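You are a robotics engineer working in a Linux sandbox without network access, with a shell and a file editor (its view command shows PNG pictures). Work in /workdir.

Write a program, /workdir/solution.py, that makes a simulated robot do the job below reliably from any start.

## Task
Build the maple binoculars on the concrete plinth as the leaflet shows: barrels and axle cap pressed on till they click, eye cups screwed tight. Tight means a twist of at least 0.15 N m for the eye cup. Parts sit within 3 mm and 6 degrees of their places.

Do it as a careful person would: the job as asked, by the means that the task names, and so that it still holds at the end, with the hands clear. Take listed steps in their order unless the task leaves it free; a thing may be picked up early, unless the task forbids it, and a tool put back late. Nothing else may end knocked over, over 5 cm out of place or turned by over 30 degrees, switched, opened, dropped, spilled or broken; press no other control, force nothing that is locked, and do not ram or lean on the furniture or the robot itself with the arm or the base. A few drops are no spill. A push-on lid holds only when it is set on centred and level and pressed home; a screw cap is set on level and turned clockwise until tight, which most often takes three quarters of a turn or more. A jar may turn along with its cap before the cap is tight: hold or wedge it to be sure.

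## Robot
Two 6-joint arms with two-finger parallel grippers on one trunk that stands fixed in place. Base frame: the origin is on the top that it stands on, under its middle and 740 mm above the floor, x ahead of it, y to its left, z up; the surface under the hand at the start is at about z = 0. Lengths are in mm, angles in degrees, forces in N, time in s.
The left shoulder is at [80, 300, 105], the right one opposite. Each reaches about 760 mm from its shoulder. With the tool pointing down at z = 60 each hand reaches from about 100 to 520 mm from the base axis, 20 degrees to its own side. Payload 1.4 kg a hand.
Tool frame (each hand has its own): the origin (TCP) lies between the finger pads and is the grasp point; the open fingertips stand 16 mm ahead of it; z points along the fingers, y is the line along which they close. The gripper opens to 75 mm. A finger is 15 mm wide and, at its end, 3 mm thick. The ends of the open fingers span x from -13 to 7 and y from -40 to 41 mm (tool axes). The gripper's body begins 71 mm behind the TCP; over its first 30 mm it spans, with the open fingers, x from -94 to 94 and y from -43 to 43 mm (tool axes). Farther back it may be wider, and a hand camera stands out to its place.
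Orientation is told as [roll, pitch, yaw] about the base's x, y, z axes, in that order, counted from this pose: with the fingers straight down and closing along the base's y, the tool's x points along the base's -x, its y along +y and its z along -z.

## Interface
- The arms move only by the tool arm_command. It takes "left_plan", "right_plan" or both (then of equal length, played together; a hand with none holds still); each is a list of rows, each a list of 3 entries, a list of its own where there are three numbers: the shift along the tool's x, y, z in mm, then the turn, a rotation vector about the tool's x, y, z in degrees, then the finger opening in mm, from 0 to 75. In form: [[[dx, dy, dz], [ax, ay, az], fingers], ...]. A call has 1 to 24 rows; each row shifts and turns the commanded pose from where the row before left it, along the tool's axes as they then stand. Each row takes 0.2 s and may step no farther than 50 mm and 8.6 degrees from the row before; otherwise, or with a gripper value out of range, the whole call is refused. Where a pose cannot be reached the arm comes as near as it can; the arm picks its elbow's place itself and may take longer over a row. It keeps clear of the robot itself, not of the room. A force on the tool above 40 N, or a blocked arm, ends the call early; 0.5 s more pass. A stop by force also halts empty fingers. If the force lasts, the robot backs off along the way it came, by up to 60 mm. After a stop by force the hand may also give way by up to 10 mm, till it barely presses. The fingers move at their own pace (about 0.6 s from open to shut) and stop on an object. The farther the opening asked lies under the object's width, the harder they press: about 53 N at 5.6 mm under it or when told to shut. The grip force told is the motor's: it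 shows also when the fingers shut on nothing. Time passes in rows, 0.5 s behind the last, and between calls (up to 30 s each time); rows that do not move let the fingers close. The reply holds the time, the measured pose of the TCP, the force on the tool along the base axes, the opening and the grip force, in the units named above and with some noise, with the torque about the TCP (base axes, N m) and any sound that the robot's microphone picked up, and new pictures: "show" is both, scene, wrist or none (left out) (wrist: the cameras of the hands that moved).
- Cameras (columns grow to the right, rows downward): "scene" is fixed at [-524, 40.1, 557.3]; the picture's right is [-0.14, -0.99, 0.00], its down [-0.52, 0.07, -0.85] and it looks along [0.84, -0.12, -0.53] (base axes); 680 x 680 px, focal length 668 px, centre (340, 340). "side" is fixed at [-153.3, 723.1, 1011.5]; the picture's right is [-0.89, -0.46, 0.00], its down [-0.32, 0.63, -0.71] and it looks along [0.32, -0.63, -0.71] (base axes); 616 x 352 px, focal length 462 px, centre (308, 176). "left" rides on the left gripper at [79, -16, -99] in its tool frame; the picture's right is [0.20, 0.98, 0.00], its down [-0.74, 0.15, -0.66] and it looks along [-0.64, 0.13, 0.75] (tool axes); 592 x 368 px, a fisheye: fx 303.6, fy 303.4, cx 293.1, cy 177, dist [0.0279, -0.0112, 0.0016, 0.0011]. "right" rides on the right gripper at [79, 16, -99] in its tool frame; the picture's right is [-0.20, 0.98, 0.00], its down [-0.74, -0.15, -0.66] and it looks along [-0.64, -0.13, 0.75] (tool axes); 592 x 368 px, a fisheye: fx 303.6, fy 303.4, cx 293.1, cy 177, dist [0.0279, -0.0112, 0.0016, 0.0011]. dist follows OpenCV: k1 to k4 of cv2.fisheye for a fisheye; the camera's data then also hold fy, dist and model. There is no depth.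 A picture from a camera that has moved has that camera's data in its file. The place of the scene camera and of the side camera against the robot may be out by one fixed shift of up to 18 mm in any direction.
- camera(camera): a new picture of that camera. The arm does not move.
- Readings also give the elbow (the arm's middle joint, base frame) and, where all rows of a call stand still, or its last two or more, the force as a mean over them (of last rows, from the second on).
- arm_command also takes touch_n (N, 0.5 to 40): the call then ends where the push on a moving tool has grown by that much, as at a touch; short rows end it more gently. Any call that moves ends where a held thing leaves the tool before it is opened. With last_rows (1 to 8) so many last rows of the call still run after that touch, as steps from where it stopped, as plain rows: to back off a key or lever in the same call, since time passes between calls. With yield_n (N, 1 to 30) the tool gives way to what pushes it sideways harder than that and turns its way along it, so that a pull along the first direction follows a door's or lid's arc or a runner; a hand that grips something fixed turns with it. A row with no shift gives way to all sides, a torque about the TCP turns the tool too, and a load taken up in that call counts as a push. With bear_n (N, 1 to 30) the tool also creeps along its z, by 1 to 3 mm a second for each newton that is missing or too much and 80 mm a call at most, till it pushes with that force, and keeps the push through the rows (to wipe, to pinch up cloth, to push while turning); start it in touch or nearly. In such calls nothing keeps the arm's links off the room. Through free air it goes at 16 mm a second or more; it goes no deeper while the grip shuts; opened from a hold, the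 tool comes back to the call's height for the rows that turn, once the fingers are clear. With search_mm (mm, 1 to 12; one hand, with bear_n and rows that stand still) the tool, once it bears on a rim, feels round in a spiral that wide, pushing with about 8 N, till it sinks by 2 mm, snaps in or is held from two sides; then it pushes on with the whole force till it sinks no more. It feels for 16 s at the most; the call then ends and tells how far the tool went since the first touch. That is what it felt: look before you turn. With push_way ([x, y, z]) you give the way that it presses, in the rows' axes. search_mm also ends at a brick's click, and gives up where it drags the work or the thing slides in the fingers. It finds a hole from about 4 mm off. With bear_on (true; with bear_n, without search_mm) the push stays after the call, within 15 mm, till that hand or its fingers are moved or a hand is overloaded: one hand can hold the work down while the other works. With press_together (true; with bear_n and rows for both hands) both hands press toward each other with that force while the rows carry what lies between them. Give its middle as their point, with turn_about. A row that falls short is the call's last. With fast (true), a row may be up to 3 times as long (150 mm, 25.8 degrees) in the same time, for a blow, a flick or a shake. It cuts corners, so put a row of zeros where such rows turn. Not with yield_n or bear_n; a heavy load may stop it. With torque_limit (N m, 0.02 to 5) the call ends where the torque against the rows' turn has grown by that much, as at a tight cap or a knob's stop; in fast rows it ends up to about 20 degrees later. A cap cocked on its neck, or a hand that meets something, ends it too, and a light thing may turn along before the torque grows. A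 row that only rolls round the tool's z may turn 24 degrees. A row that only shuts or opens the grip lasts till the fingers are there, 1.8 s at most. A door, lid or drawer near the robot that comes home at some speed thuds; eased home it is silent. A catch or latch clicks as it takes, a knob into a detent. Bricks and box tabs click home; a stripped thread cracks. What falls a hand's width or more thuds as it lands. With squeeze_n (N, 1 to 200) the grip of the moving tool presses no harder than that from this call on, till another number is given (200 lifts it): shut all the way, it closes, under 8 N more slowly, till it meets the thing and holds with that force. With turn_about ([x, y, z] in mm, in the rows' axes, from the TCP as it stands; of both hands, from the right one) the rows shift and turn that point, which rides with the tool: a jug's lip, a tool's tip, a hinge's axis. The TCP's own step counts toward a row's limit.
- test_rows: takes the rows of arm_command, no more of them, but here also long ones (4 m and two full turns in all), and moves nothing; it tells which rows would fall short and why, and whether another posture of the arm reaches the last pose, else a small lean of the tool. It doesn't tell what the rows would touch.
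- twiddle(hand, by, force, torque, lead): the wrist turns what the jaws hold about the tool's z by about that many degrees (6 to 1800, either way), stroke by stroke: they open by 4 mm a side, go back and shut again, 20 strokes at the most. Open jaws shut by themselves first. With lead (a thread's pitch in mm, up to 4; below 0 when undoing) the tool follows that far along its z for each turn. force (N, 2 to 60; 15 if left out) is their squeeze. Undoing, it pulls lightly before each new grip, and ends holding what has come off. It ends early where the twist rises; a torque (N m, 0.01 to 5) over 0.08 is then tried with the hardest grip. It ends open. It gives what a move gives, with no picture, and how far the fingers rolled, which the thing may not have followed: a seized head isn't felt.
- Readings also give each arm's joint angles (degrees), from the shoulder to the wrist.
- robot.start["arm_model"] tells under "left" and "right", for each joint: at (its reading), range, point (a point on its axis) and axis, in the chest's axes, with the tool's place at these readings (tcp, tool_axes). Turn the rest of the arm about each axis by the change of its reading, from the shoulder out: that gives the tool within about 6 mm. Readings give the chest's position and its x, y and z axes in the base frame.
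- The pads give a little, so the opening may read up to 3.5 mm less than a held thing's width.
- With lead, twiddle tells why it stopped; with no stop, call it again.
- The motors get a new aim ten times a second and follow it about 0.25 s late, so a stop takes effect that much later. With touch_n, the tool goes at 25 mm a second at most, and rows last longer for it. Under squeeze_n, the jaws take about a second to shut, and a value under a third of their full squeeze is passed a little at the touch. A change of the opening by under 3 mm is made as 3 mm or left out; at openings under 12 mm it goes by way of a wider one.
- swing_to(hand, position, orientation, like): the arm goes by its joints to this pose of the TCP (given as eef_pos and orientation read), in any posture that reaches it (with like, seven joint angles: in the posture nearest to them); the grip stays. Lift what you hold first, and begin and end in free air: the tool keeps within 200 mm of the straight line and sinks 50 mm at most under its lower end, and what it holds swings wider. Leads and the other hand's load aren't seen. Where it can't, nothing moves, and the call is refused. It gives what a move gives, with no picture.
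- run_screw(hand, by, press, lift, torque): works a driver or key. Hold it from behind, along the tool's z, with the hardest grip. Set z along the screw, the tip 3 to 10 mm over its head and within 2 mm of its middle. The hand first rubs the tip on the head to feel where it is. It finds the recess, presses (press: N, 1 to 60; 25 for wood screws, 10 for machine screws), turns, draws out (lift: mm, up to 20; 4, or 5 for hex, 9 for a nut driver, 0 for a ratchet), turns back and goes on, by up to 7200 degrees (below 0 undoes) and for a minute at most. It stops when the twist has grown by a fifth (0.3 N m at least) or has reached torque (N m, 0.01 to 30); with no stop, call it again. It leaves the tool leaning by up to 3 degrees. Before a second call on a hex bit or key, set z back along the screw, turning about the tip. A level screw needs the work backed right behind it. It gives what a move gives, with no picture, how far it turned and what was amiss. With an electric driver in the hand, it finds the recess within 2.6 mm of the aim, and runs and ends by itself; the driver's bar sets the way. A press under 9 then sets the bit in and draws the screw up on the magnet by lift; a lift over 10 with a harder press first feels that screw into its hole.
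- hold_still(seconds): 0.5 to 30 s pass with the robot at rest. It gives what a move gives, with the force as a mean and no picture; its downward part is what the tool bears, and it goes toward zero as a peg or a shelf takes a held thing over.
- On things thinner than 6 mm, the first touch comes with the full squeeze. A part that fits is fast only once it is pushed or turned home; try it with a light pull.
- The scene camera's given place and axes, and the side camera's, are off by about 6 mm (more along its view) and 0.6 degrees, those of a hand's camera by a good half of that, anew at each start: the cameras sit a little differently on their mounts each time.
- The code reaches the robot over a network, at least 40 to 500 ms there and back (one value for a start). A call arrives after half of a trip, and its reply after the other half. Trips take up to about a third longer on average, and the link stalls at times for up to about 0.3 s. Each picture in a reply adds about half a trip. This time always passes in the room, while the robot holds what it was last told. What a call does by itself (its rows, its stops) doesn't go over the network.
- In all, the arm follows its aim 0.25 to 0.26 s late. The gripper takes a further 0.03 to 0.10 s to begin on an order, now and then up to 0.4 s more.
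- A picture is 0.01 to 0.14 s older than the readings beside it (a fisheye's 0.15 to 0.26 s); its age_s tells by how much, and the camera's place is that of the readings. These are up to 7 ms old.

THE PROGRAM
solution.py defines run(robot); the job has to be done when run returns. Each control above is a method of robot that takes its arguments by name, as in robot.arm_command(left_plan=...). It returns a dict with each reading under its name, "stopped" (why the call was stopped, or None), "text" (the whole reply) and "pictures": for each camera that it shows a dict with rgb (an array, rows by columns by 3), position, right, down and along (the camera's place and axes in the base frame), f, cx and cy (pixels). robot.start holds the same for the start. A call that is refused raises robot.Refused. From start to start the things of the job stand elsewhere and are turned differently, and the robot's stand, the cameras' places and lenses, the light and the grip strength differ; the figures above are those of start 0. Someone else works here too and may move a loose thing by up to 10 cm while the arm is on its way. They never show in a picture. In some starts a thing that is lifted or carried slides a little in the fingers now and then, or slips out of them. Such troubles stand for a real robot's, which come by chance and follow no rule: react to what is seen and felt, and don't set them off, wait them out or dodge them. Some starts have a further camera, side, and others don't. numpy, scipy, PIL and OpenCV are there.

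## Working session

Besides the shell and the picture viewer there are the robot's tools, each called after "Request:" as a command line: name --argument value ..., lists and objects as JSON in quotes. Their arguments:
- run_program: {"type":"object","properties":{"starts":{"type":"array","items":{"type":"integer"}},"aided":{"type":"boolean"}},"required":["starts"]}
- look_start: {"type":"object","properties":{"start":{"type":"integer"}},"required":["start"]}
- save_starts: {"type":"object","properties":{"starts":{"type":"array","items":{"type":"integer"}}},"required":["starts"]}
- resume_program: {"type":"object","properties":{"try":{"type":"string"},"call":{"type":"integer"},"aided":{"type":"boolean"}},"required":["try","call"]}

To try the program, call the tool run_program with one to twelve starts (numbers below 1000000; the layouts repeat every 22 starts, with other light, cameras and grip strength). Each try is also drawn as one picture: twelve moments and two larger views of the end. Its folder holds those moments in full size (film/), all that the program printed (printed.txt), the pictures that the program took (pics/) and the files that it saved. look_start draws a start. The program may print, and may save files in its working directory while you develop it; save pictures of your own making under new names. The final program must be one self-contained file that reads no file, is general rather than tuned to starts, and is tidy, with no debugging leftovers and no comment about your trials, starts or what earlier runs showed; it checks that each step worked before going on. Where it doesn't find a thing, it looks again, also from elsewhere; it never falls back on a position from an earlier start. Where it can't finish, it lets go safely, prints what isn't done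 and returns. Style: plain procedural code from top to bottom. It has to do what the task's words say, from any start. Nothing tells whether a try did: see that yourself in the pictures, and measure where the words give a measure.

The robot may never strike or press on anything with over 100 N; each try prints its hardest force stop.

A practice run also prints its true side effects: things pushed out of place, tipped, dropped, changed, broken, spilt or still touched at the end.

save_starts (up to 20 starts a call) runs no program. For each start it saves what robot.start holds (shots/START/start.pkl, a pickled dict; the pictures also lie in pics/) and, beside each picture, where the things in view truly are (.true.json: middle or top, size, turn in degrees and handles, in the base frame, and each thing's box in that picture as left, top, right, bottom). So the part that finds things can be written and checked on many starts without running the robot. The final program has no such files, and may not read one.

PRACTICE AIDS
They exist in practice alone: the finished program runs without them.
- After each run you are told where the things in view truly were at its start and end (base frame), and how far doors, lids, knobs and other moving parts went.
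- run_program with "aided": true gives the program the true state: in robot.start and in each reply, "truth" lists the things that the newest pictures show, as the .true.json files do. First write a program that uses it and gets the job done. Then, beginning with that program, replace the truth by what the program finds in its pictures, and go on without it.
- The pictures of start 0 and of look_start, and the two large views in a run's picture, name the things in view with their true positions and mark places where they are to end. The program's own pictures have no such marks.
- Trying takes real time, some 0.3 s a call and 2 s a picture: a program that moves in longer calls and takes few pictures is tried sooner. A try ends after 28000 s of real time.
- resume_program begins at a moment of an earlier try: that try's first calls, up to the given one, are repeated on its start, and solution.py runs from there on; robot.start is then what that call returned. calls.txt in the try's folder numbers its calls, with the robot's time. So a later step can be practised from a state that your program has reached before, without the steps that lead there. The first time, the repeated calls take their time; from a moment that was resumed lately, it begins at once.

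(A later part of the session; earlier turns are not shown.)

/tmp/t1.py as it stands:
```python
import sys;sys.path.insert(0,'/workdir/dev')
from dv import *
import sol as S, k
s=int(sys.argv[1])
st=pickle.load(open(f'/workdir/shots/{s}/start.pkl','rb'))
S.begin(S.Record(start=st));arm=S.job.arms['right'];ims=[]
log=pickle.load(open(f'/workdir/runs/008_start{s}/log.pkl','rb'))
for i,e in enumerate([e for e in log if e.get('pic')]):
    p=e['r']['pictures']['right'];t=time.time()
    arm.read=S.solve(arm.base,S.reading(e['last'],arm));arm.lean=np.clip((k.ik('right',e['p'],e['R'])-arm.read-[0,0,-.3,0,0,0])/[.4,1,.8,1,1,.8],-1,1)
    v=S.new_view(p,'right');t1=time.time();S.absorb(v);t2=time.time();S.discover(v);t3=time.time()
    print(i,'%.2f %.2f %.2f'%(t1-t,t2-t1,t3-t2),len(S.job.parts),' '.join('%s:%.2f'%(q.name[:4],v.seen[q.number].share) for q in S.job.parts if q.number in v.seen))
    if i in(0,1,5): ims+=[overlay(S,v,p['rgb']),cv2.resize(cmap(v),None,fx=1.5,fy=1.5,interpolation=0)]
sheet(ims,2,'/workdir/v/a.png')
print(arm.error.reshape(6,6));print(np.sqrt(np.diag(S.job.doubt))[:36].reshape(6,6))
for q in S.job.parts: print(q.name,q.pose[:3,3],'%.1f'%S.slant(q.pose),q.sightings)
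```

```bash
cd /workdir && sed -n 2515,2682p solution.py
```

```text
# ---------------------------------------------------------------- the job

MOST_PARTS = 20


def begin(robot):
    start = robot.start
    vars(job).clear()
    vars(job).update(robot=robot, arms={}, working=None, heard="", table_colour={}, walls=FIRST_WALLS, surveyed=False,
                     parts=[], leaflet=[], planned=[], steps=[],
                     dropped=set(), missed=[], tried=[], last_grip=np.eye(4), last_place=None,
                     doubt=np.zeros((2 * ERRORS + 6 * MOST_PARTS,) * 2), random=np.random.default_rng(0))
    job.fixtures = [fixture(POST, shift()), fixture(POLE, shift(z=55) @ turn(1, -19))]
    for i, (name, y) in enumerate((("right", -300), ("left", 300))):
        model = start["arm_model"][name]
        left, _, right = np.linalg.svd(np.array(model["tool_axes"]).T)
        tool = shift(*model["tcp"]) @ shift(z=105.1)
        tool[:3, :3] = left @ right
        camera = inv(tool) @ picture_pose(start["pictures"][name])
        arm = Record(name=name, base=shift(60, y), mount=camera, balls=hand_balls(camera[:3, 3]),
                     slot=slice(ERRORS * i, ERRORS * (i + 1)), error=ERROR_MEAN.copy(), lead=LEAD_MEAN.copy(),
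                     lead_doubt=np.diag(LEAD_SPREAD.ravel() ** 2), kick=np.array([KICK, KICK]),
                     aim=None, rows=0, read=np.zeros(6), told=np.zeros(6), opening=75.0)
        set_doubt(arm.slot, ERROR_SPREAD)
        job.arms[name] = arm
        job.fixtures.append(fixture(ARM_BASE, arm.base))
    take_readings(start)
    for arm in job.arms.values():
        arm.view = new_view(start["pictures"][arm.name], arm.name)


def loose(step):
    return [part for part in named(step.name) if not part.built]


def over_seat(step, point):
    return point is not None and norm(point[:2] - seat(step)[0][:2, 3]) < 20


def prepare(step):
    """Stands a step's part up or moves it, before the work is tall. Tells whether there is no more to do for now."""
    parts = [part for part in loose(step) if all(part is not other.meant for other in job.steps[:step.number])]
    grip = cheapest(grip_for(step, part, part.pose) for part in parts)
    step.meant = grip and grip.part
    return bool(grip) or not parts or not move_nearer(step, parts[-1])


def carry_out(step):
    """Does the next thing towards a step. Tells whether the step is done."""
    if not step.part:
        parts = [part for part in loose(step) if over_seat(step, part.pose[:3, 3])] or loose(step)
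        if not parts:
            job.missed = []
            raise Trouble(f"the {step.name} is not to be found")
        grip = cheapest(grip_for(step, part, part.pose) for part in parts)
        if not grip:
            if not any(move_nearer(step, part) for part in parts):
                lose(parts[0], parts[0].pose[:3, 3])
                raise Trouble(f"the {step.name} cannot be got at")
            return False
        move = grip.cost > 10 and best_move(step, grip.part)
        if move and move.onward_cost < grip.cost - 3:
            pick(move)
            put_down(move.arm)
            return False
        pick(grip)
        put_on(grip.arm, step)
    if step.name in THREAD:
        screw_tight(step)
    step.done = True
    return True


def free_hand():
    """Takes the working hand clear and puts down what it holds."""
    arm = job.working
    if arm:
        leave(arm)
        if held_by(arm):
            check_hold(arm)
            set_aside(arm)


def find_lost():
    """Looks for a part that has got away. One that seems to have dropped on to its guides must not be on the table, too."""
    step = next((step for step in job.steps if not step.part), job.steps[-1])
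    job.planned, seeming = [], None
    if step.name in lacking() and over_seat(step, job.last_place):
        part = add_part(step.name, resting(step))
        reset_doubt(part, SETTLING)
        if find_on_guides(job.working, step, part) > 0.45:
            seeming = part.pose
        job.planned = [fixture(part.form, part.pose)]  # the hands keep clear of it, however faintly it shows
        forget(part)
    search([], job.last_place)
    job.planned = []
    if seeming is not None and step.name in lacking():
        part = add_part(step.name, seeming)
        reset_doubt(part, SETTLING)
        if step.name not in PRESSED:
            count_as_built(step, part)
    job.missed = lacking()


def follow_plinth():
    """Takes up a plinth that has been found anew. Its label and all that is built on it go with it."""
    if "plinth" in lacking():
        job.missed = []
        raise Trouble("the plinth is not to be found")
    old, new = job.base.part, named("plinth")[0]
    if new is not old:
        new.pose = new.pose @ turn(2, 0 if new.pose[:, 0] @ old.pose[:, 0] > 0 else 180)
        job.base.part = new
        for part in job.parts:
            if part.built:
                part.pose = new.pose @ inv(old.pose) @ part.pose
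                add_doubt(part, [3, 3, 0, 0, 0, 2])


def persist(action, step):
    """Repeats an action till it is done, and sets things straight after each trouble."""
    troubles, upset = 0, False
    for _ in range(30):
        try:
            if upset:
                free_hand()
            upset = False
            if lacking() and lacking() != job.missed:
                find_lost()
            follow_plinth()
            if action(step):
                return
        except Exception as trouble:
            print(f"Trying again: {trouble}.")
            job.tried.append(job.last_grip)
            troubles, upset = troubles + 1, True
            if troubles == 12:
                break
    raise Trouble("too many tries have failed")


def finish():
    """Puts down what is held, takes the hands clear, and tells how far the job has got."""
    for _ in range(3):
        try:
            free_hand()
            for arm in job.arms.values():
                park(arm)
            break
        except Exception as trouble:
            print(f"The hands are not clear yet: {trouble}.")
    undone = [step.name for step in job.steps if not step.done] if job.steps else ["all steps"]
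    print("Not done: " + ", ".join(undone) + "." if undone else "The binoculars are built.")


def run(robot):
    begin(robot)
    try:
        survey()
        job.base = Record(part=named("plinth")[0])
        job.steps = leaflet_steps(job.base)
        for step in job.steps:
            persist(prepare, step)
        for step in job.steps:
            persist(carry_out, step)
    except Exception as trouble:
        print(f"Stopping: {trouble}.")
    finish()
```

```bash
cd /workdir && sed -n 1622,2170p solution.py
```

```text
# ---------------------------------------------------------------- ways to hold a part

ALL_ROUND = np.arange(0, 360, 15)
TILTS = (-42, -36, -30, -24, -12, 0, 10, 17, 25, 35, 40, 44, 49, 55, 60)


def site(width, tips, x=0, yaws=ALL_ROUND, cost=0):
    """A place to grip an upright part: its width there, the fingertips' height, and the ways the hand may face."""
    return Record(width=width, tips=tips, x=x, yaws=yaws, cost=cost)


SITES = {
    "lens hood": [site(56, 13)],
    "lens": [site(41, 6.5)],
    "barrel": [site(15.8, 55)],
    "bridge": [site(42, 2.5, yaws=(0, 180)), site(6.6, 35, cost=4)],
    "prism housing": [site(48, 10, yaws=(0, 180)), site(6.6, 38, x=20, cost=4)],
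    "yoke": [site(30.2, 2.5, x=x, yaws=(0, 180), cost=abs(x) / 8) for x in (0, -14, 14, -29, 29)],
    "focus ring": [site(26.4, 2.5)],
    "dioptre ring": [site(26.4, 2.5)],
    "axle cap": [site(16.2, 3)],
    "long eyepiece": [site(24.2, 8)],
    "short eyepiece": [site(24.2, 3)],
    "eye cup": [site(31, 8)],
}
LYING_SITES = {  # the other parts are taken by their middle
    "barrel": (0, 0, 16), "bridge": (0, 0, 42), "prism housing": (20, 0, 50), "eye cup": (0, 0, 5)}


def lies(pose):
    return bool(slant(pose) > 45)


def on_head(pose):
    return slant(pose) > 150


def spins(form, spacing=360):
    """The turns about its own axis that leave a part looking alike."""
    return turn(2, np.arange(0, 360, form.period or spacing))


def at_rest(form, pose):
    """How a part that is let go in this pose comes to rest on the table."""
    ups = np.vstack([(rest @ spins(form, 5))[:, 2, :3] for rest in [np.eye(4)] + form.fallen]) @ pose[:3, :3].T
    up = ups[ups[:, 2].argmax()]
    return touch_down(form, nudge(pose, np.r_[0, 0, 0, unit(np.cross(up, UP)) * np.arccos(min(up[2], 1)) / DEG]))


def room_to(arm, form, tools, opening):
    """The least room between the hand and a shape, for tool poses in the shape's axes."""
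    return (distance_to(form.layers, apply(tools, opened_balls(arm, opening)[:, :3])) - arm.balls[:, 3]).min(1)


def site_tools(place, yaws, tilts):
    """Tool poses, in the part's axes, with the lowest corner of the fingertips at the site's height."""
    tools = shift(place.x) @ pointing(yaws, tilts) @ inv(PINCH)
    tools[..., 2, 3] += place.tips + 6 * np.cos(tilts * DEG) + 6.3 * np.abs(np.sin(tilts * DEG))
    return tools


def grips(arm, part, pose):
    """The ways to grip a part that rests at this pose, in groups of one width: tool poses in the part's axes."""
    if lies(pose):
        turns = ((0,), ALL_ROUND) if on_head(pose) else ((-30, -15, 0, 15, 30), (0, 180))
        rolls, yaws, tilts = grid(*turns, np.arange(-40, 63, 6)).T
        point = np.array(LYING_SITES.get(part.name, part.form.middle))
        level = inv(pose @ shift(*point)) @ shift(*apply(pose, point)) @ turn(2, heading(pose[:, 2]))
        width = -2 * side_distance(next(layer for layer in part.form.layers if layer.z1 > point[2]), point)
        tools = shift(*point) @ turn(2, rolls) @ level @ pointing(yaws, tilts) @ inv(PINCH)
        clear = (room_to(arm, part.form, tools, wide(width)) > 2) & (room_to(arm, TABLE, pose @ tools, wide(width)) > -1)
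        return [Record(arm=arm, tools=tools, width=width, tilts=tilts, cost=np.where(clear, (rolls / 20) ** 2, np.inf))]
    groups = []
    for place in SITES[part.name]:
        yaws, tilts = grid(place.yaws, TILTS).T
        groups.append(Record(arm=arm, tools=site_tools(place, yaws, tilts), width=place.width, tilts=tilts,
                             cost=place.cost + ((tilts - 10) / 20) ** 2))
    return groups


def wide(width):
    return min(width + 18, 75)


def away(tools):
    """The direction in which the hand comes and goes."""
    return unit(UP - tools[..., :3, 2])


def hand_cost(arm, tools, opening, rise=0, ignore=()):
    """How awkward it is for the hand to stand at these poses, to leave them, and to come down on them by rise.

    At the top of the rise it may lean by a few degrees.
    """
    poses = np.stack([tools] * 4)
    poses[1:, :, 2, 3] += np.array([3, 3, 3 + rise])[:, None]
    poses[2, :, :3, 3] += 20 * away(tools)
    joints = solve(true_base(arm), poses)
    margins, room = slack(arm, joints), np.zeros(len(tools))
    margin = (margins + np.array([0, 0, 4, 4])[:, None]).min(0)
    for stage in joints[1:4 if rise else 3]:
        fine = np.flatnonzero((margin > 2) & (room >= 0))
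        if len(fine):
            clear = clearance(arm, stage[fine], opening, ignore, laden=False)
            room[fine] = np.where(clear < 3, -1, np.maximum(room[fine], 20 / np.maximum(clear, 3)))
    return np.where((margin > 2) & (room >= 0), room + 25 / np.maximum(margin, 2), np.inf)


def wariness(tools):
    """The extra cost of tool poses that are like those that have been tried before."""
    return sum(8 * np.exp(-norm((tools - tool)[:, :3] * [2, 2, 2, 0.03], axis=(1, 2))) for tool in job.tried)


def holds(part, pose, ignore=()):
    """The grips by which the arms can take a part from this pose, each with its cost."""
    found = []
    for group in [group for arm in job.arms.values() for group in grips(arm, part, pose)]:
        arm, tools = group.arm, pose @ group.tools
        cost = group.cost + hand_cost(arm, tools, wide(group.width), ignore=[part, *ignore]) + wariness(tools)
        order = [i for i in np.argsort(cost) if np.isfinite(cost[i])]
        if not part.form.period and not lies(pose):
            order = list({group.tilts[i]: i for i in order[::-1]}.values())
        if order:
            found.append(Record(arm=arm, tools=group.tools[order], tilts=group.tilts[order], cost=cost[order],
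                                width=group.width))
    return found


def cheapest(options):
    return min((option for option in options if option), key=lambda option: option.cost, default=None)


def best_grip(part, ways, goals, rise=0, ignore=()):
    """Of these ways to take a part, the easiest that also takes it to one of the goals; or None."""
    options = []
    for way in ways:
        tools = (goals[:, None] @ way.tools).reshape(-1, 4, 4)
        cost = hand_cost(way.arm, tools, way.width + 10, rise, [part, *ignore]).reshape(len(goals), -1) + way.cost
        cost += np.array([(slant(goal) / 15) ** 2 * (not lies(goal)) for goal in goals])[:, None]
        goal, tool = np.unravel_index(cost.argmin(), cost.shape)
        if np.isfinite(cost.min()):
            options.append(Record(part=part, arm=way.arm, tool=way.tools[tool], width=way.width, goal=goals[goal],
                                  cost=cost.min() + (way.arm is not job.working)))
    return cheapest(options)


# ---------------------------------------------------------------- taking and leaving

def in_hand(part):
    """A held part's pose in the tool's axes."""
    return mount(part.holder) @ part.pose


def lead_point(arm):
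    """The point of the hand that matters: the held part's origin, or the pinch of the fingers."""
    return in_hand(held_by(arm)) if held_by(arm) else PINCH


def straight(arm, goal, pace=4):
    """The postures that take the hand's lead point straight to a pose."""
    return glide(arm, posture(arm), lead_point(arm), goal, pace)


def way_off(arm, joints, ignore=()):
    """Postures that lead from these joints into free air, or as far as there is room."""
    tool = tool_pose(arm, joints)
    direction = UP if held_by(arm) else away(tool)
    path = glide(arm, joints, lead_point(arm), shift(*120 * direction) @ tool @ lead_point(arm), 10.1)
    room = clearance(arm, np.vstack([joints, path]), arm.opening, ignore, laden=False)
    free = (clearance(arm, path, arm.opening) > ROOM + 6) & (lowest(arm, path) > TALLEST_PART + 10)
    cramped = room[2:] < min(room[:2].min() - 1, 8)
    return path[:np.argmax(np.r_[free[:-1] | cramped, True]) + 1]


def way_to(arm, goal, ignore=()):
    """Postures that take the hand's lead point from free air to just short of a pose."""
    joints = solve(true_base(arm), goal @ inv(lead_point(arm)))
    if slack(arm, joints) < -8:
        raise Trouble(f"the {arm.name} arm does not reach")
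    return way_off(arm, glide(arm, joints, lead_point(arm), goal, 10)[-1], ignore)[::-1]


def leave(arm):
    """Takes the hand from where it has worked into free air."""
    free_move(arm, way_off(arm, posture(arm)))


def sight(arm, part, within_mm=12, close=False):
    """Looks at a part, which has to be where it is thought to be. From close by, its edges have to show."""
    before = part.pose
    job.last_place = before[:3, 3]
    view = look(arm, searching=True)
    if not known(part) or part.number not in view.seen and (
            close or colour_share(view, part, seen_pose(view, part), "table") > 0.15):
        forget(part)
        raise Trouble(f"the {part.name} is not where it was")
    if norm(gap(before, part.pose)[:3]) > within_mm:
        raise Trouble(f"the {part.name} has moved")


def weighing(axes, tolerances):
    """Weights for a miss, from tolerances along and about these axes."""
    return block_diag(axes[:3, :3].T, axes[:3, :3].T) / np.array(tolerances, float)[:, None]


def surround(grip):
    """Brings the open fingers round a part."""
    arm, part = grip.arm, grip.part
    tool = part.pose @ grip.tool
    drive(arm, straight(arm, shift(z=1.5) @ tool @ PINCH))
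    leeway = np.interp((tool @ PINCH)[2, 3], [11, 15], [1, 1.8])  # in height, which is less close to the table
    if settle(arm, PINCH, tool @ PINCH, weighing(turn(2, heading(tool[:, 1])), [1.5, 1.2, leeway, 1.5, 1.2, 2])) > 4:
        raise Trouble(f"the hand does not get round the {part.name}")


def pick(grip):
    """Grips a part, measures how it sits in the hand, and lifts it."""
    arm, part = grip.arm, grip.part
    job.last_grip, part.taken_from = part.pose @ grip.tool, part.pose
    take_over(arm)
    arm.opening = wide(grip.width)
    travel(arm, way_to(arm, part.pose @ grip.tool @ PINCH, [part])[0])
    sight(arm, part)
    free_move(arm, way_to(arm, part.pose @ grip.tool @ PINCH, [part]))
    sight(arm, part, close=True)
    surround(grip)
    set_fingers(arm, 0)
    if not grip.width - 5 < arm.width < grip.width + 2:
        add_doubt(part, [5, 5, 0, 0, 0, 10])
        set_fingers(arm, wide(grip.width))
        raise Trouble(f"the grip on the {part.name} has failed")
    arm.opening = max(grip.width - 10, 0)
    tool = tool_pose(arm)
    part.pose = shift(*tool[:2, 1] * (tool[:3, 1] @ (tool - part.pose @ grip.tool)[:3, 3])) @ part.pose
    add_doubt(part, [1, 1, 0.1, 0.7, 0.7, 3])
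    view = look(arm)
    by_state = seen_by_state(view, part)
    doubt = by_state @ job.doubt @ by_state.T
    part.pose, part.holder, part.width, part.planned = seen_pose(view, part), arm, arm.width, grip.goal @ grip.tool
    set_doubt(part.slot, np.zeros(6))
    job.doubt[part.slot, part.slot] = doubt
    leave(arm)


def feel_hold(arm):
    """Makes sure that the part is still in the hand."""
    part = held_by(arm)
    if arm.width < part.width - 3:
        lose(part, world_pose(part)[:3, 3])
        raise Trouble(f"the {part.name} has slipped out")


def check_hold(arm):
    feel_hold(arm)
    return look(arm)


def let_go(arm, pose, spreads):
    """Opens the hand. The part is expected to come to rest at this pose."""
    feel_hold(arm)
    part = held_by(arm)
    part.pose, part.holder = pose, None
    reset_doubt(part, spreads)
    set_fingers(arm, part.width + 12)


def put_down(arm):
    """Sets the held part on the table as planned. A part that leans a little rights itself."""
    part = held_by(arm)

    def lowered():
        return touch_down(part.form, part.planned @ in_hand(part))

    travel(arm, way_to(arm, lowered())[0])
    check_hold(arm)
    free_move(arm, way_to(arm, lowered()))
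    check_hold(arm)
    for _ in range(3):
        height = apply(world_pose(part), part.form.skin)[:, 2].min()
        if height > 0.7:
            drive(arm, straight(arm, shift(z=-height - 2) @ world_pose(part)))
    rest = at_rest(part.form, world_pose(part))
    scatter = 3 + abs(slant(world_pose(part)) - slant(rest)) / 3
    let_go(arm, rest, [scatter, scatter, 0.15, 0.15, 0.15, scatter])
    leave(arm)
    sight(arm, part, 30)


# ---------------------------------------------------------------- the leaflet

def leaflet_steps(base):
    """The steps in their order. Sides count from the plinth's label: -1 is left, 1 is right.

    A part goes over or into its guides (a step, and x and z of the guide's top) till it lies on its bed.
    """
    steps = []

    def step(name, guides, bed, level, side=0):
        steps.append(Record(name=name, guides=guides, bed=bed, level=level, side=side, number=len(steps),
                            meant=None, part=None, done=False))
        return steps[-1]

    sides = (-1, 1)
    hoods = {side: step("lens hood", [(base, side * BARREL_X, 32)], base, 22) for side in sides}
    for side in sides:
        step("lens", [(hoods[side], 0, 33)], hoods[side], 25.7)
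    pegs = {side: (step("barrel", [(hoods[side], 0, 33)], hoods[side], 25.7), 0, 75) for side in sides}
    bridge = step("bridge", [pegs[-1], pegs[1]], pegs[-1][0], 52)
    pins = {side: (step("prism housing", [pegs[side]], bridge, 10, side), 20, 78) for side in sides}
    yoke = step("yoke", [pins[-1], pins[1]], pins[-1][0], 32)
    focus = step("focus ring", [(bridge, 0, 74)], yoke, 11)
    dioptre = step("dioptre ring", [pins[1]], yoke, 11)
    step("axle cap", [(bridge, 0, 74)], focus, 13)
    left = step("long eyepiece", [pins[-1]], yoke, 11)
    right = step("short eyepiece", [pins[1]], dioptre, 12)
    step("eye cup", [pins[-1]], left, 26)
    step("eye cup", [pins[1]], right, 14)
    return steps


def standing(step):
    return step.part.pose if step.part else seat(step)[0]


def seat(step):
    """Where a step's part belongs, as the parts under it now stand, and how far above that it meets its guides."""
    tops = np.array([apply(standing(guide), np.array([x, 0, z])) for guide, x, z in step.guides])
    bed = standing(step.bed)
    facing = heading(tops[1] - tops[0]) if len(tops) > 1 else heading(bed[:, 0]) + 180 * (step.side > 0)
    level = (bed @ [*apply(inv(bed), tops.mean(0))[:2], step.level, 1])[2]
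    return shift(*tops.mean(0)[:2], level) @ turn(2, facing), tops[:, 2].max() - level


DROP = {"lens": 3}  # let go this far above the seat, as the fingers cannot follow
THREAD = {"eye cup": 3.7}  # rests this far above the seat till it is screwed down
PRESSED = ("barrel", "axle cap")
HOVER = 4.5
CHAMFERS = 1.2  # how far a part goes down over its guides' top before it has to fit
SWAY = [0.3, 0.3, 0.02, 0.05, 0.05, 0.1]  # how a guide may move from one picture to the next
PLAY = 0.8  # between a part and its guide
ENTERED = 1.8  # a part that has gone this far below the top of its guides is on them
LEDGES = 14  # and so much farther down it has passed all that it can catch on


def grip_for(step, part, pose):
    """The best way to take a part from this pose straight to its seat, once the steps before are done; or None."""
    if lies(pose):
        return None
    before = [other for other in job.steps[:step.number] if not other.part]
    gone = [other for other in job.parts if not other.built and other.name in {s.name for s in before} - {step.name}]
    job.planned = [fixture(SHAPES[other.name], seat(other)[0]) for other in before]
    place, depth = seat(step)
    goals = shift(z=DROP.get(part.name, 0)) @ place @ spins(part.form, 20)
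    ways = holds(part, pose, gone)
    for way in ways:
        way.cost += np.maximum(way.tilts - 30, 0) / 3  # the flatter the hand, the less its camera tells of rims
    grip = best_grip(part, ways, goals, depth + 3, gone)
    job.planned = []
    return grip


# ---------------------------------------------------------------- moving a part to where it can be taken

def spots(part, arms):
    """Free places on the table for a part, the handiest for these arms first."""
    room = free_room(part) - part.form.size * 0.75
    radii = [norm(CELLS - arm.base[:3, 3], axis=1) for arm in job.arms.values()]
    mover = np.min([norm(CELLS - arm.base[:3, 3], axis=1) for arm in arms], 0)
    plinth = job.base.part
    builder = radii[np.argmin([norm(plinth.pose[:3, 3] - arm.base[:3, 3]) for arm in job.arms.values()])]
    cost = 150 / np.clip(room, 1, 60) + ((mover - 340) / 150) ** 2 + ((builder - 320) / 150) ** 2
    cost += 3 * np.exp(-distance_to(plinth.form.layers, apply(inv(plinth.pose), CELLS)) / 60)
    cost[(room < 15) | (CELLS[:, 0] < 20)] = np.inf
    while np.isfinite(cost.min()):
        spot = CELLS[cost.argmin()]
        cost[norm(CELLS - spot, axis=1) < 35] = np.inf
        yield spot


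def set_downs(part, spot, pose):
    """The poses in which a part that is taken from a pose may be let go to stand on a spot. From lying, it may lean."""
    if lies(pose):
        leaning = [tipped(part.form, lean, heading(-pose[2])) for lean in (0, 14, 28)]
        return np.vstack([shift(*spot) @ turn(2, ALL_ROUND[::2]) @ rest for rest in leaning])
    return shift(*spot) @ turn(2, job.random.uniform(0, 360, 1) if part.form.period else ALL_ROUND)


def best_move(step, part):
    """The grip that moves a part, standing it up if it lies, to where it is easily taken to its seat; or None."""
    def standing_on(spot):
        grip = best_grip(part, ways, set_downs(part, spot, part.pose), 10)
        return grip, grip and grip_for(step, part, at_rest(part.form, grip.goal))

    def lying_on(spot):
        lying = shift(*-part.pose[:2, 3]) @ part.pose
        if on_head(part.pose):  # tipped this far, it falls on its side
            lying = np.vstack([tipped(part.form, angle, 0) @ spins(part.form, 15) for angle in (94, 106)])
        grip = best_grip(part, ways, shift(*spot) @ turn(2, job.random.uniform(0, 360, 1)) @ lying, 10)
        rest = at_rest(part.form, grip.goal) if grip else None
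        return grip, grip and best_grip(part, holds(part, rest), set_downs(part, spot, rest), 10)

    ways, options = holds(part, part.pose), []
    if not ways:
        return None
    for attempt in [standing_on] * (not on_head(part.pose)) + [lying_on] * lies(part.pose):
        for spot in itertools.islice(spots(part, [way.arm for way in ways]), 24):
            grip, onward = attempt(spot)
            if onward:
                grip.cost, grip.onward_cost = grip.cost + onward.cost, onward.cost
                options.append(grip)
            if len(options) == 4:
                break
        if options:
            break
    return cheapest(options)


def tracks(part, middle):
    """Shifts along the table that take a part into easier reach or freer room, each with its gain, the best first."""
    shifts = np.vstack([turn(2, ALL_ROUND)[:, :3, 0] * length for length in (35, 65)])
    places = middle + np.linspace(0, 1, 5)[:, None, None] * shifts
    cells = np.round((places - CELLS[0]) / CELL).astype(int)
    room = free_room(part).reshape(MAP_SHAPE)[cells[..., 0], cells[..., 1]] - 0.75 * part.form.size
    radius = np.min([norm(places - arm.base[:3, 3], axis=-1) for arm in job.arms.values()], 0)
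    cost = np.maximum(np.abs(radius - 380) - 120, 0) / 2 - np.minimum(room, 40) / 4
    gains = cost[0] - cost[-1] - np.maximum(np.minimum(room[0], 5) - room.min(0), 0)
    return [(gains[i], shifts[i]) for i in np.argsort(-gains) if gains[i] > 4]


# How far behind a part's edge and how far below its top the fingertips may go to push it, and the cost of that.
HOOKS = np.array([(7, -1, 10), (11, 1, 6), (16, 3, 2), (16, 7, 0)])
HOOK_TILTS = (-50, -42, -34, -20, 0, 20, 35, 48, 54, 58, 61)


def hook_behind(arm, part, edge, track):
    """The easiest pose of the shut fingers behind a point of a part's upper edge, to draw it along a track."""
    hooks, tilts, rolls = grid(range(len(HOOKS)), HOOK_TILTS, (-105, -90, 0, 90, 105)).T
    behind, below, cost = HOOKS[hooks.astype(int)].T
    tools = pointing(heading(edge - arm.base[:3, 3]), tilts) @ turn(2, rolls)
    behind = behind + 6 * np.abs(tools[:, :3, 0] @ unit(track))
    tools[:, :3, 3] = edge - np.outer(behind, unit(track)) - np.outer(below, UP)
    tools = tools @ shift(z=-6) @ inv(PINCH)
    cost = cost + 27 + np.abs(tilts) / 15 + wariness(tools)
    cost[room_to(arm, part.form, inv(part.pose) @ tools, 0) <= 0] = np.inf
    for share in (0, 0.5, 1):
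        fine = np.isfinite(cost)
        cost[fine] += hand_cost(arm, shift(*share * track) @ tools[fine], 0, ignore=[part]) / 2
    return Record(part=part, arm=arm, tool=inv(part.pose) @ tools[cost.argmin()], track=track, cost=cost.min())


def best_push(part):
    """The best way to push a part to where it is easier to grip; or None."""
    body = apply(part.pose, np.vstack(part.form.body))
    middle = np.r_[body[:, :2].mean(0), min(body[:, 2].max(), 50)]
    sides, options = ConvexHull(body[:, :2]).equations, []
    for gain, track in tracks(part, middle):
        if options and cheapest(options).cost < 30 - gain:
            break
        way = unit(track)
        facing = np.maximum(-sides[:, :2] @ way[:2], 0.01)
        for aside in (0, -0.3, 0.3) if part.form.period else (0,):
            point = middle + aside * part.form.size * np.cross(UP, way)
            depths = -(sides[:, :2] @ point[:2] + sides[:, 2]) / facing
            for arm in job.arms.values() if depths.min() > 0 and facing[depths.argmin()] > 0.75 else []:
                push = hook_behind(arm, part, point - depths.min() * way, track)
                push.cost += 10 * abs(aside) + 20 * (1 - facing[depths.argmin()]) - gain
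                options += [push] if np.isfinite(push.cost) else []
    return cheapest(options)


def push_along(push):
    """Hooks the shut fingers behind a part and draws it along the table. It has to be looked for afterwards."""
    arm, part = push.arm, push.part
    job.tried.append(part.pose @ push.tool)

    def over(height):
        return shift(z=height) @ part.pose @ push.tool @ PINCH

    take_over(arm)
    arm.opening = 0.0
    travel(arm, way_to(arm, over(8))[0])
    sight(arm, part)
    free_move(arm, way_to(arm, over(8)))
    sight(arm, part)
    drive(arm, straight(arm, over(8)))
    settle(arm, PINCH, over(8), weighing(np.eye(4), [2, 2, 3, 3, 3, 4]), 3)
    down = straight(arm, over(0), 2)
    along = glide(arm, down[-1], PINCH, shift(*push.track + 12 * unit(push.track)) @ over(0), 4)
    path = np.vstack([down, down[-1:], down[-1:], along])
    forces = np.clip(np.arange(len(path)) - len(down) + 1, 0, 2)
    command(arm, [aim + strain_for(arm, joints, force) for aim, joints, force in zip(leading(arm, path)[0], path, forces)])
    lose(part, part.pose[:3, 3] + push.track)
    leave(arm)


CRAMPED = 26  # a way to carry or push a part that costs more than this is likely to fail


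def easing(step, part, ignore=None):
    """The best way to carry a part to a better place, else to push it, were a neighbour not there; or None."""
    parts = job.parts
    job.parts = [other for other in parts if other is not ignore]
    try:
        move = best_move(step, part)
        return move if move and move.cost < CRAMPED else cheapest([move, best_push(part)])
    finally:
        job.parts = parts


def move_nearer(step, part):
    """Moves a part that cannot be taken straight to its seat, or first a part that is in its way. Tells whether it could."""
    move = easing(step, part)
    for other in sorted(job.parts, key=lambda other: norm((other.pose - part.pose)[:3, 3]))[1:4]:
        later = [later for later in job.steps if later.name == other.name and not later.part]
        if later and not other.built and (not move or move.part is part and move.cost > CRAMPED):
            freed = easing(step, part, other)
            if freed and (not move or freed.cost < move.cost - 8):
                move = best_move(later[0], other) or move
    if move and "track" in vars(move):
        push_along(move)
    elif move:
        pick(move)
        put_down(move.arm)
    return bool(move)


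def set_aside(arm):
    """Puts the held part back on the table: standing on a handy spot, else where it was taken, else leaning or lying.

    While another thing is missing, only the place where it was taken is known to be free.
    """
    part = held_by(arm)
    way = Record(arm=arm, tools=inv(in_hand(part))[None], cost=np.zeros(1), width=part.width)
    places = list(itertools.islice(spots(part, [arm]), 24))
    choices = [shift(*spot) @ turn(2, ALL_ROUND) for spot in places]
    if norm(touch_down(part.form, part.taken_from) - part.taken_from) < 5:
        choices.insert(0 if lacking() else len(choices), part.taken_from[None])
    leaning = [np.array([tipped(part.form, lean, side) for side in ALL_ROUND[::2]]) for lean in (12, 25)]
    for poses, spot in itertools.product(leaning + [rest @ spins(part.form, 30) for rest in part.form.fallen], places):
        choices.append(np.vstack([shift(*spot) @ turn(2, yaw) @ poses for yaw in ALL_ROUND[::2]]))
    for poses in choices:
        grip = best_grip(part, [way], poses, 10)
        if grip:
            part.planned = grip.goal @ grip.tool
            return put_down(arm)
    raise Trouble(f"there is no place to put the {part.name} down")


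# ---------------------------------------------------------------- putting a part on
```

View /workdir/runs/051_start144/film.png

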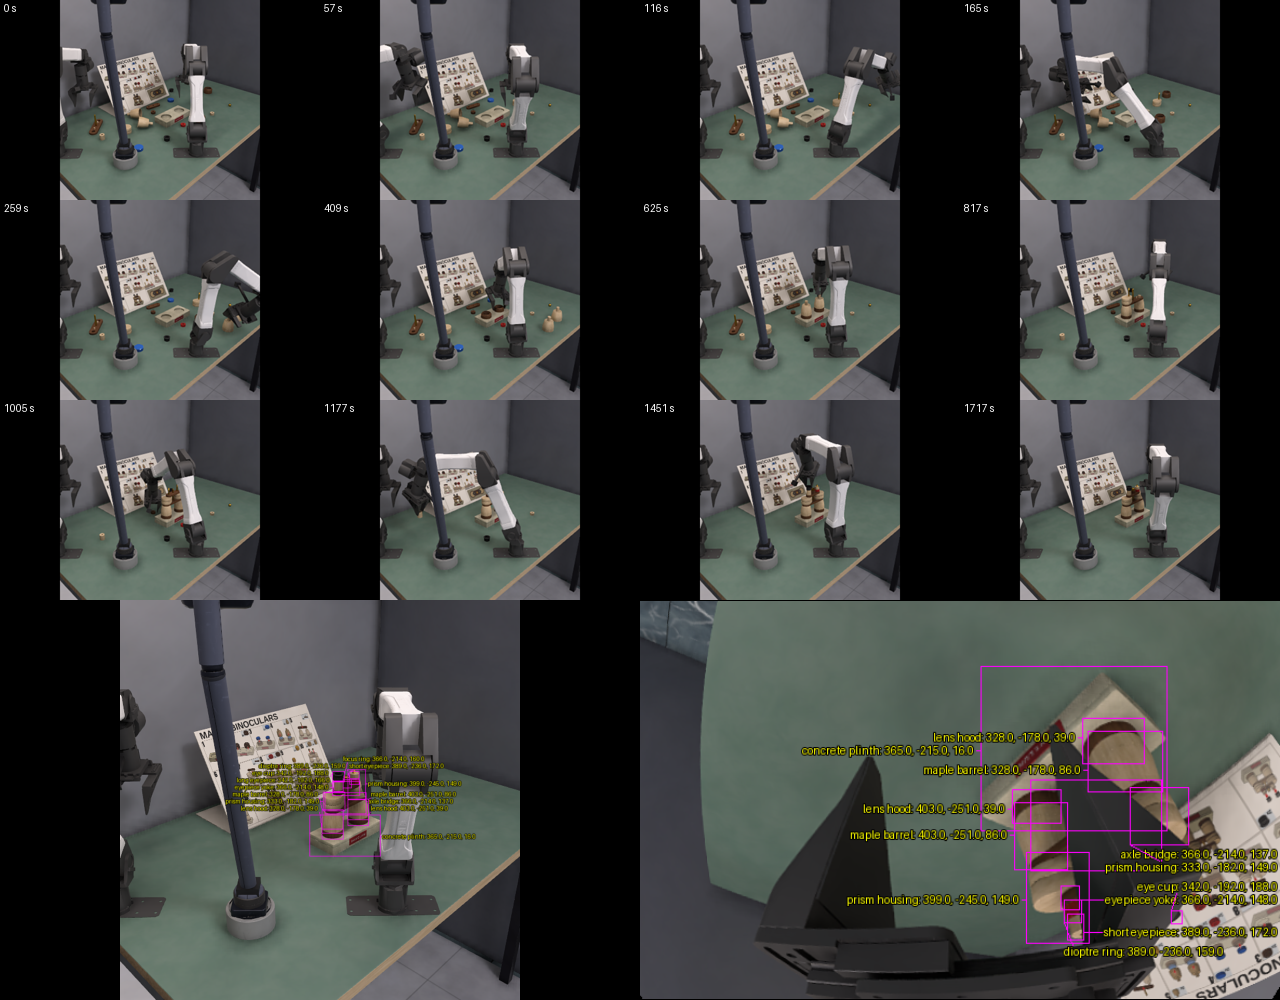

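```bash
cd /workdir && ls runs/051_start144/film runs/051_start144/pics | head -40; ls runs/051_start144/pics | wc -l; wc -l runs/051_start144/calls.txt; tail -5 runs/051_start144/calls.txt | cut -c1-200; ls shots | tr '\n' ' '; cat dev/replay.py; cat /tmp/off.py; cat dev/t1.py; ls runs | grep -E "start(12|34|56|78|100|122)$"
```

```text
runs/051_start144/film:
00_0s.png
01_57s.png
02_116s.png
03_165s.png
04_259s.png
05_409s.png
06_625s.png
07_817s.png
08_1005s.png
09_1177s.png
10_1451s.png
11_1717s.png

runs/051_start144/pics:
000_left.json
000_left.png
000_right.json
000_right.png
000_scene.json
000_scene.png
000_side.json
000_side.png
008_right.json
008_right.png
012_right.json
012_right.png
015_right.json
015_right.png
019_right.json
019_right.png
021_right.json
021_right.png
025_right.json
025_right.png
030_left.json
030_left.png
032_left.json
032_left.png
037_left.json
472
915 runs/051_start144/calls.txt
911 1706.0 s arm_command
912 1706.3 s camera
913 1708.4 s arm_command
914 1714.0 s arm_command
915 1716.6 s arm_command
0 1 10 100 101 102 103 104 105 106 107 108 109 11 110 111 112 113 114 115 116 117 118 12 129 13 14 15 16 17 18 19 2 20 21 3 38 4 5 6 7 8 9 exec(open('/tmp/off.py').read())
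from dv import *
import types
def restore(f):
    """State just before the look stored in f; gives the view (not absorbed) and the rgb."""
    d=pickle.load(open(f,'rb'));arm=S.job.arms[d['arm']];arm.strain=d['strain'];arm.width=d['width']
    for n,e in d['errors'].items(): S.job.arms[n].error=e.copy();S.job.arms[n].mount=d['mounts'][n]
    S.job.doubt=d['doubt'].astype(float)
    S.job.parts[:]=[types.SimpleNamespace(**{**p,'form':S.SHAPES[p['name']],'holder':p['holder'] and S.job.arms[p['holder']]}) for p in d['parts']]
    rgb=cv2.imdecode(d['png'],1);v=S.new_view(dict(d['pic'],rgb=rgb),d['arm']);arm.read=v.read;S.place_camera(v)
    return v,rgb
def load_any(run):
    H.load(sorted(glob.glob(f'/workdir/runs/{run}*/st/*'))[-1].split('/runs/')[1]);S.job.table_colour={}
def pics(run): return sorted(glob.glob(f'/workdir/runs/{run}*/ov/*.pkl'))
import numpy as np,cv2;import sys,os,time;sys.path.insert(0,'/workdir/dev');os.makedirs('/tmp/w',exist_ok=True);os.chdir('/tmp/w')
import sol as S,hooks,types
H=hooks.install(vars(S),types.SimpleNamespace(start={},Refused=KeyError));hooks.out=print;H.out=print
_run=run
def run(robot):
    import sys,time;sys.path.insert(0,'/workdir/dev');import hooks
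    H=hooks.install(globals(),robot)
    try: _run(H.P)
    except hooks.Budget as e: print(e)
    except Exception: hooks.out(hooks.traceback.format_exc());print(hooks.traceback.format_exc()[-160:])
    H.snap('end');H.finish()
035_start34
037_start34
038_start34
040_start56
045_start122
```

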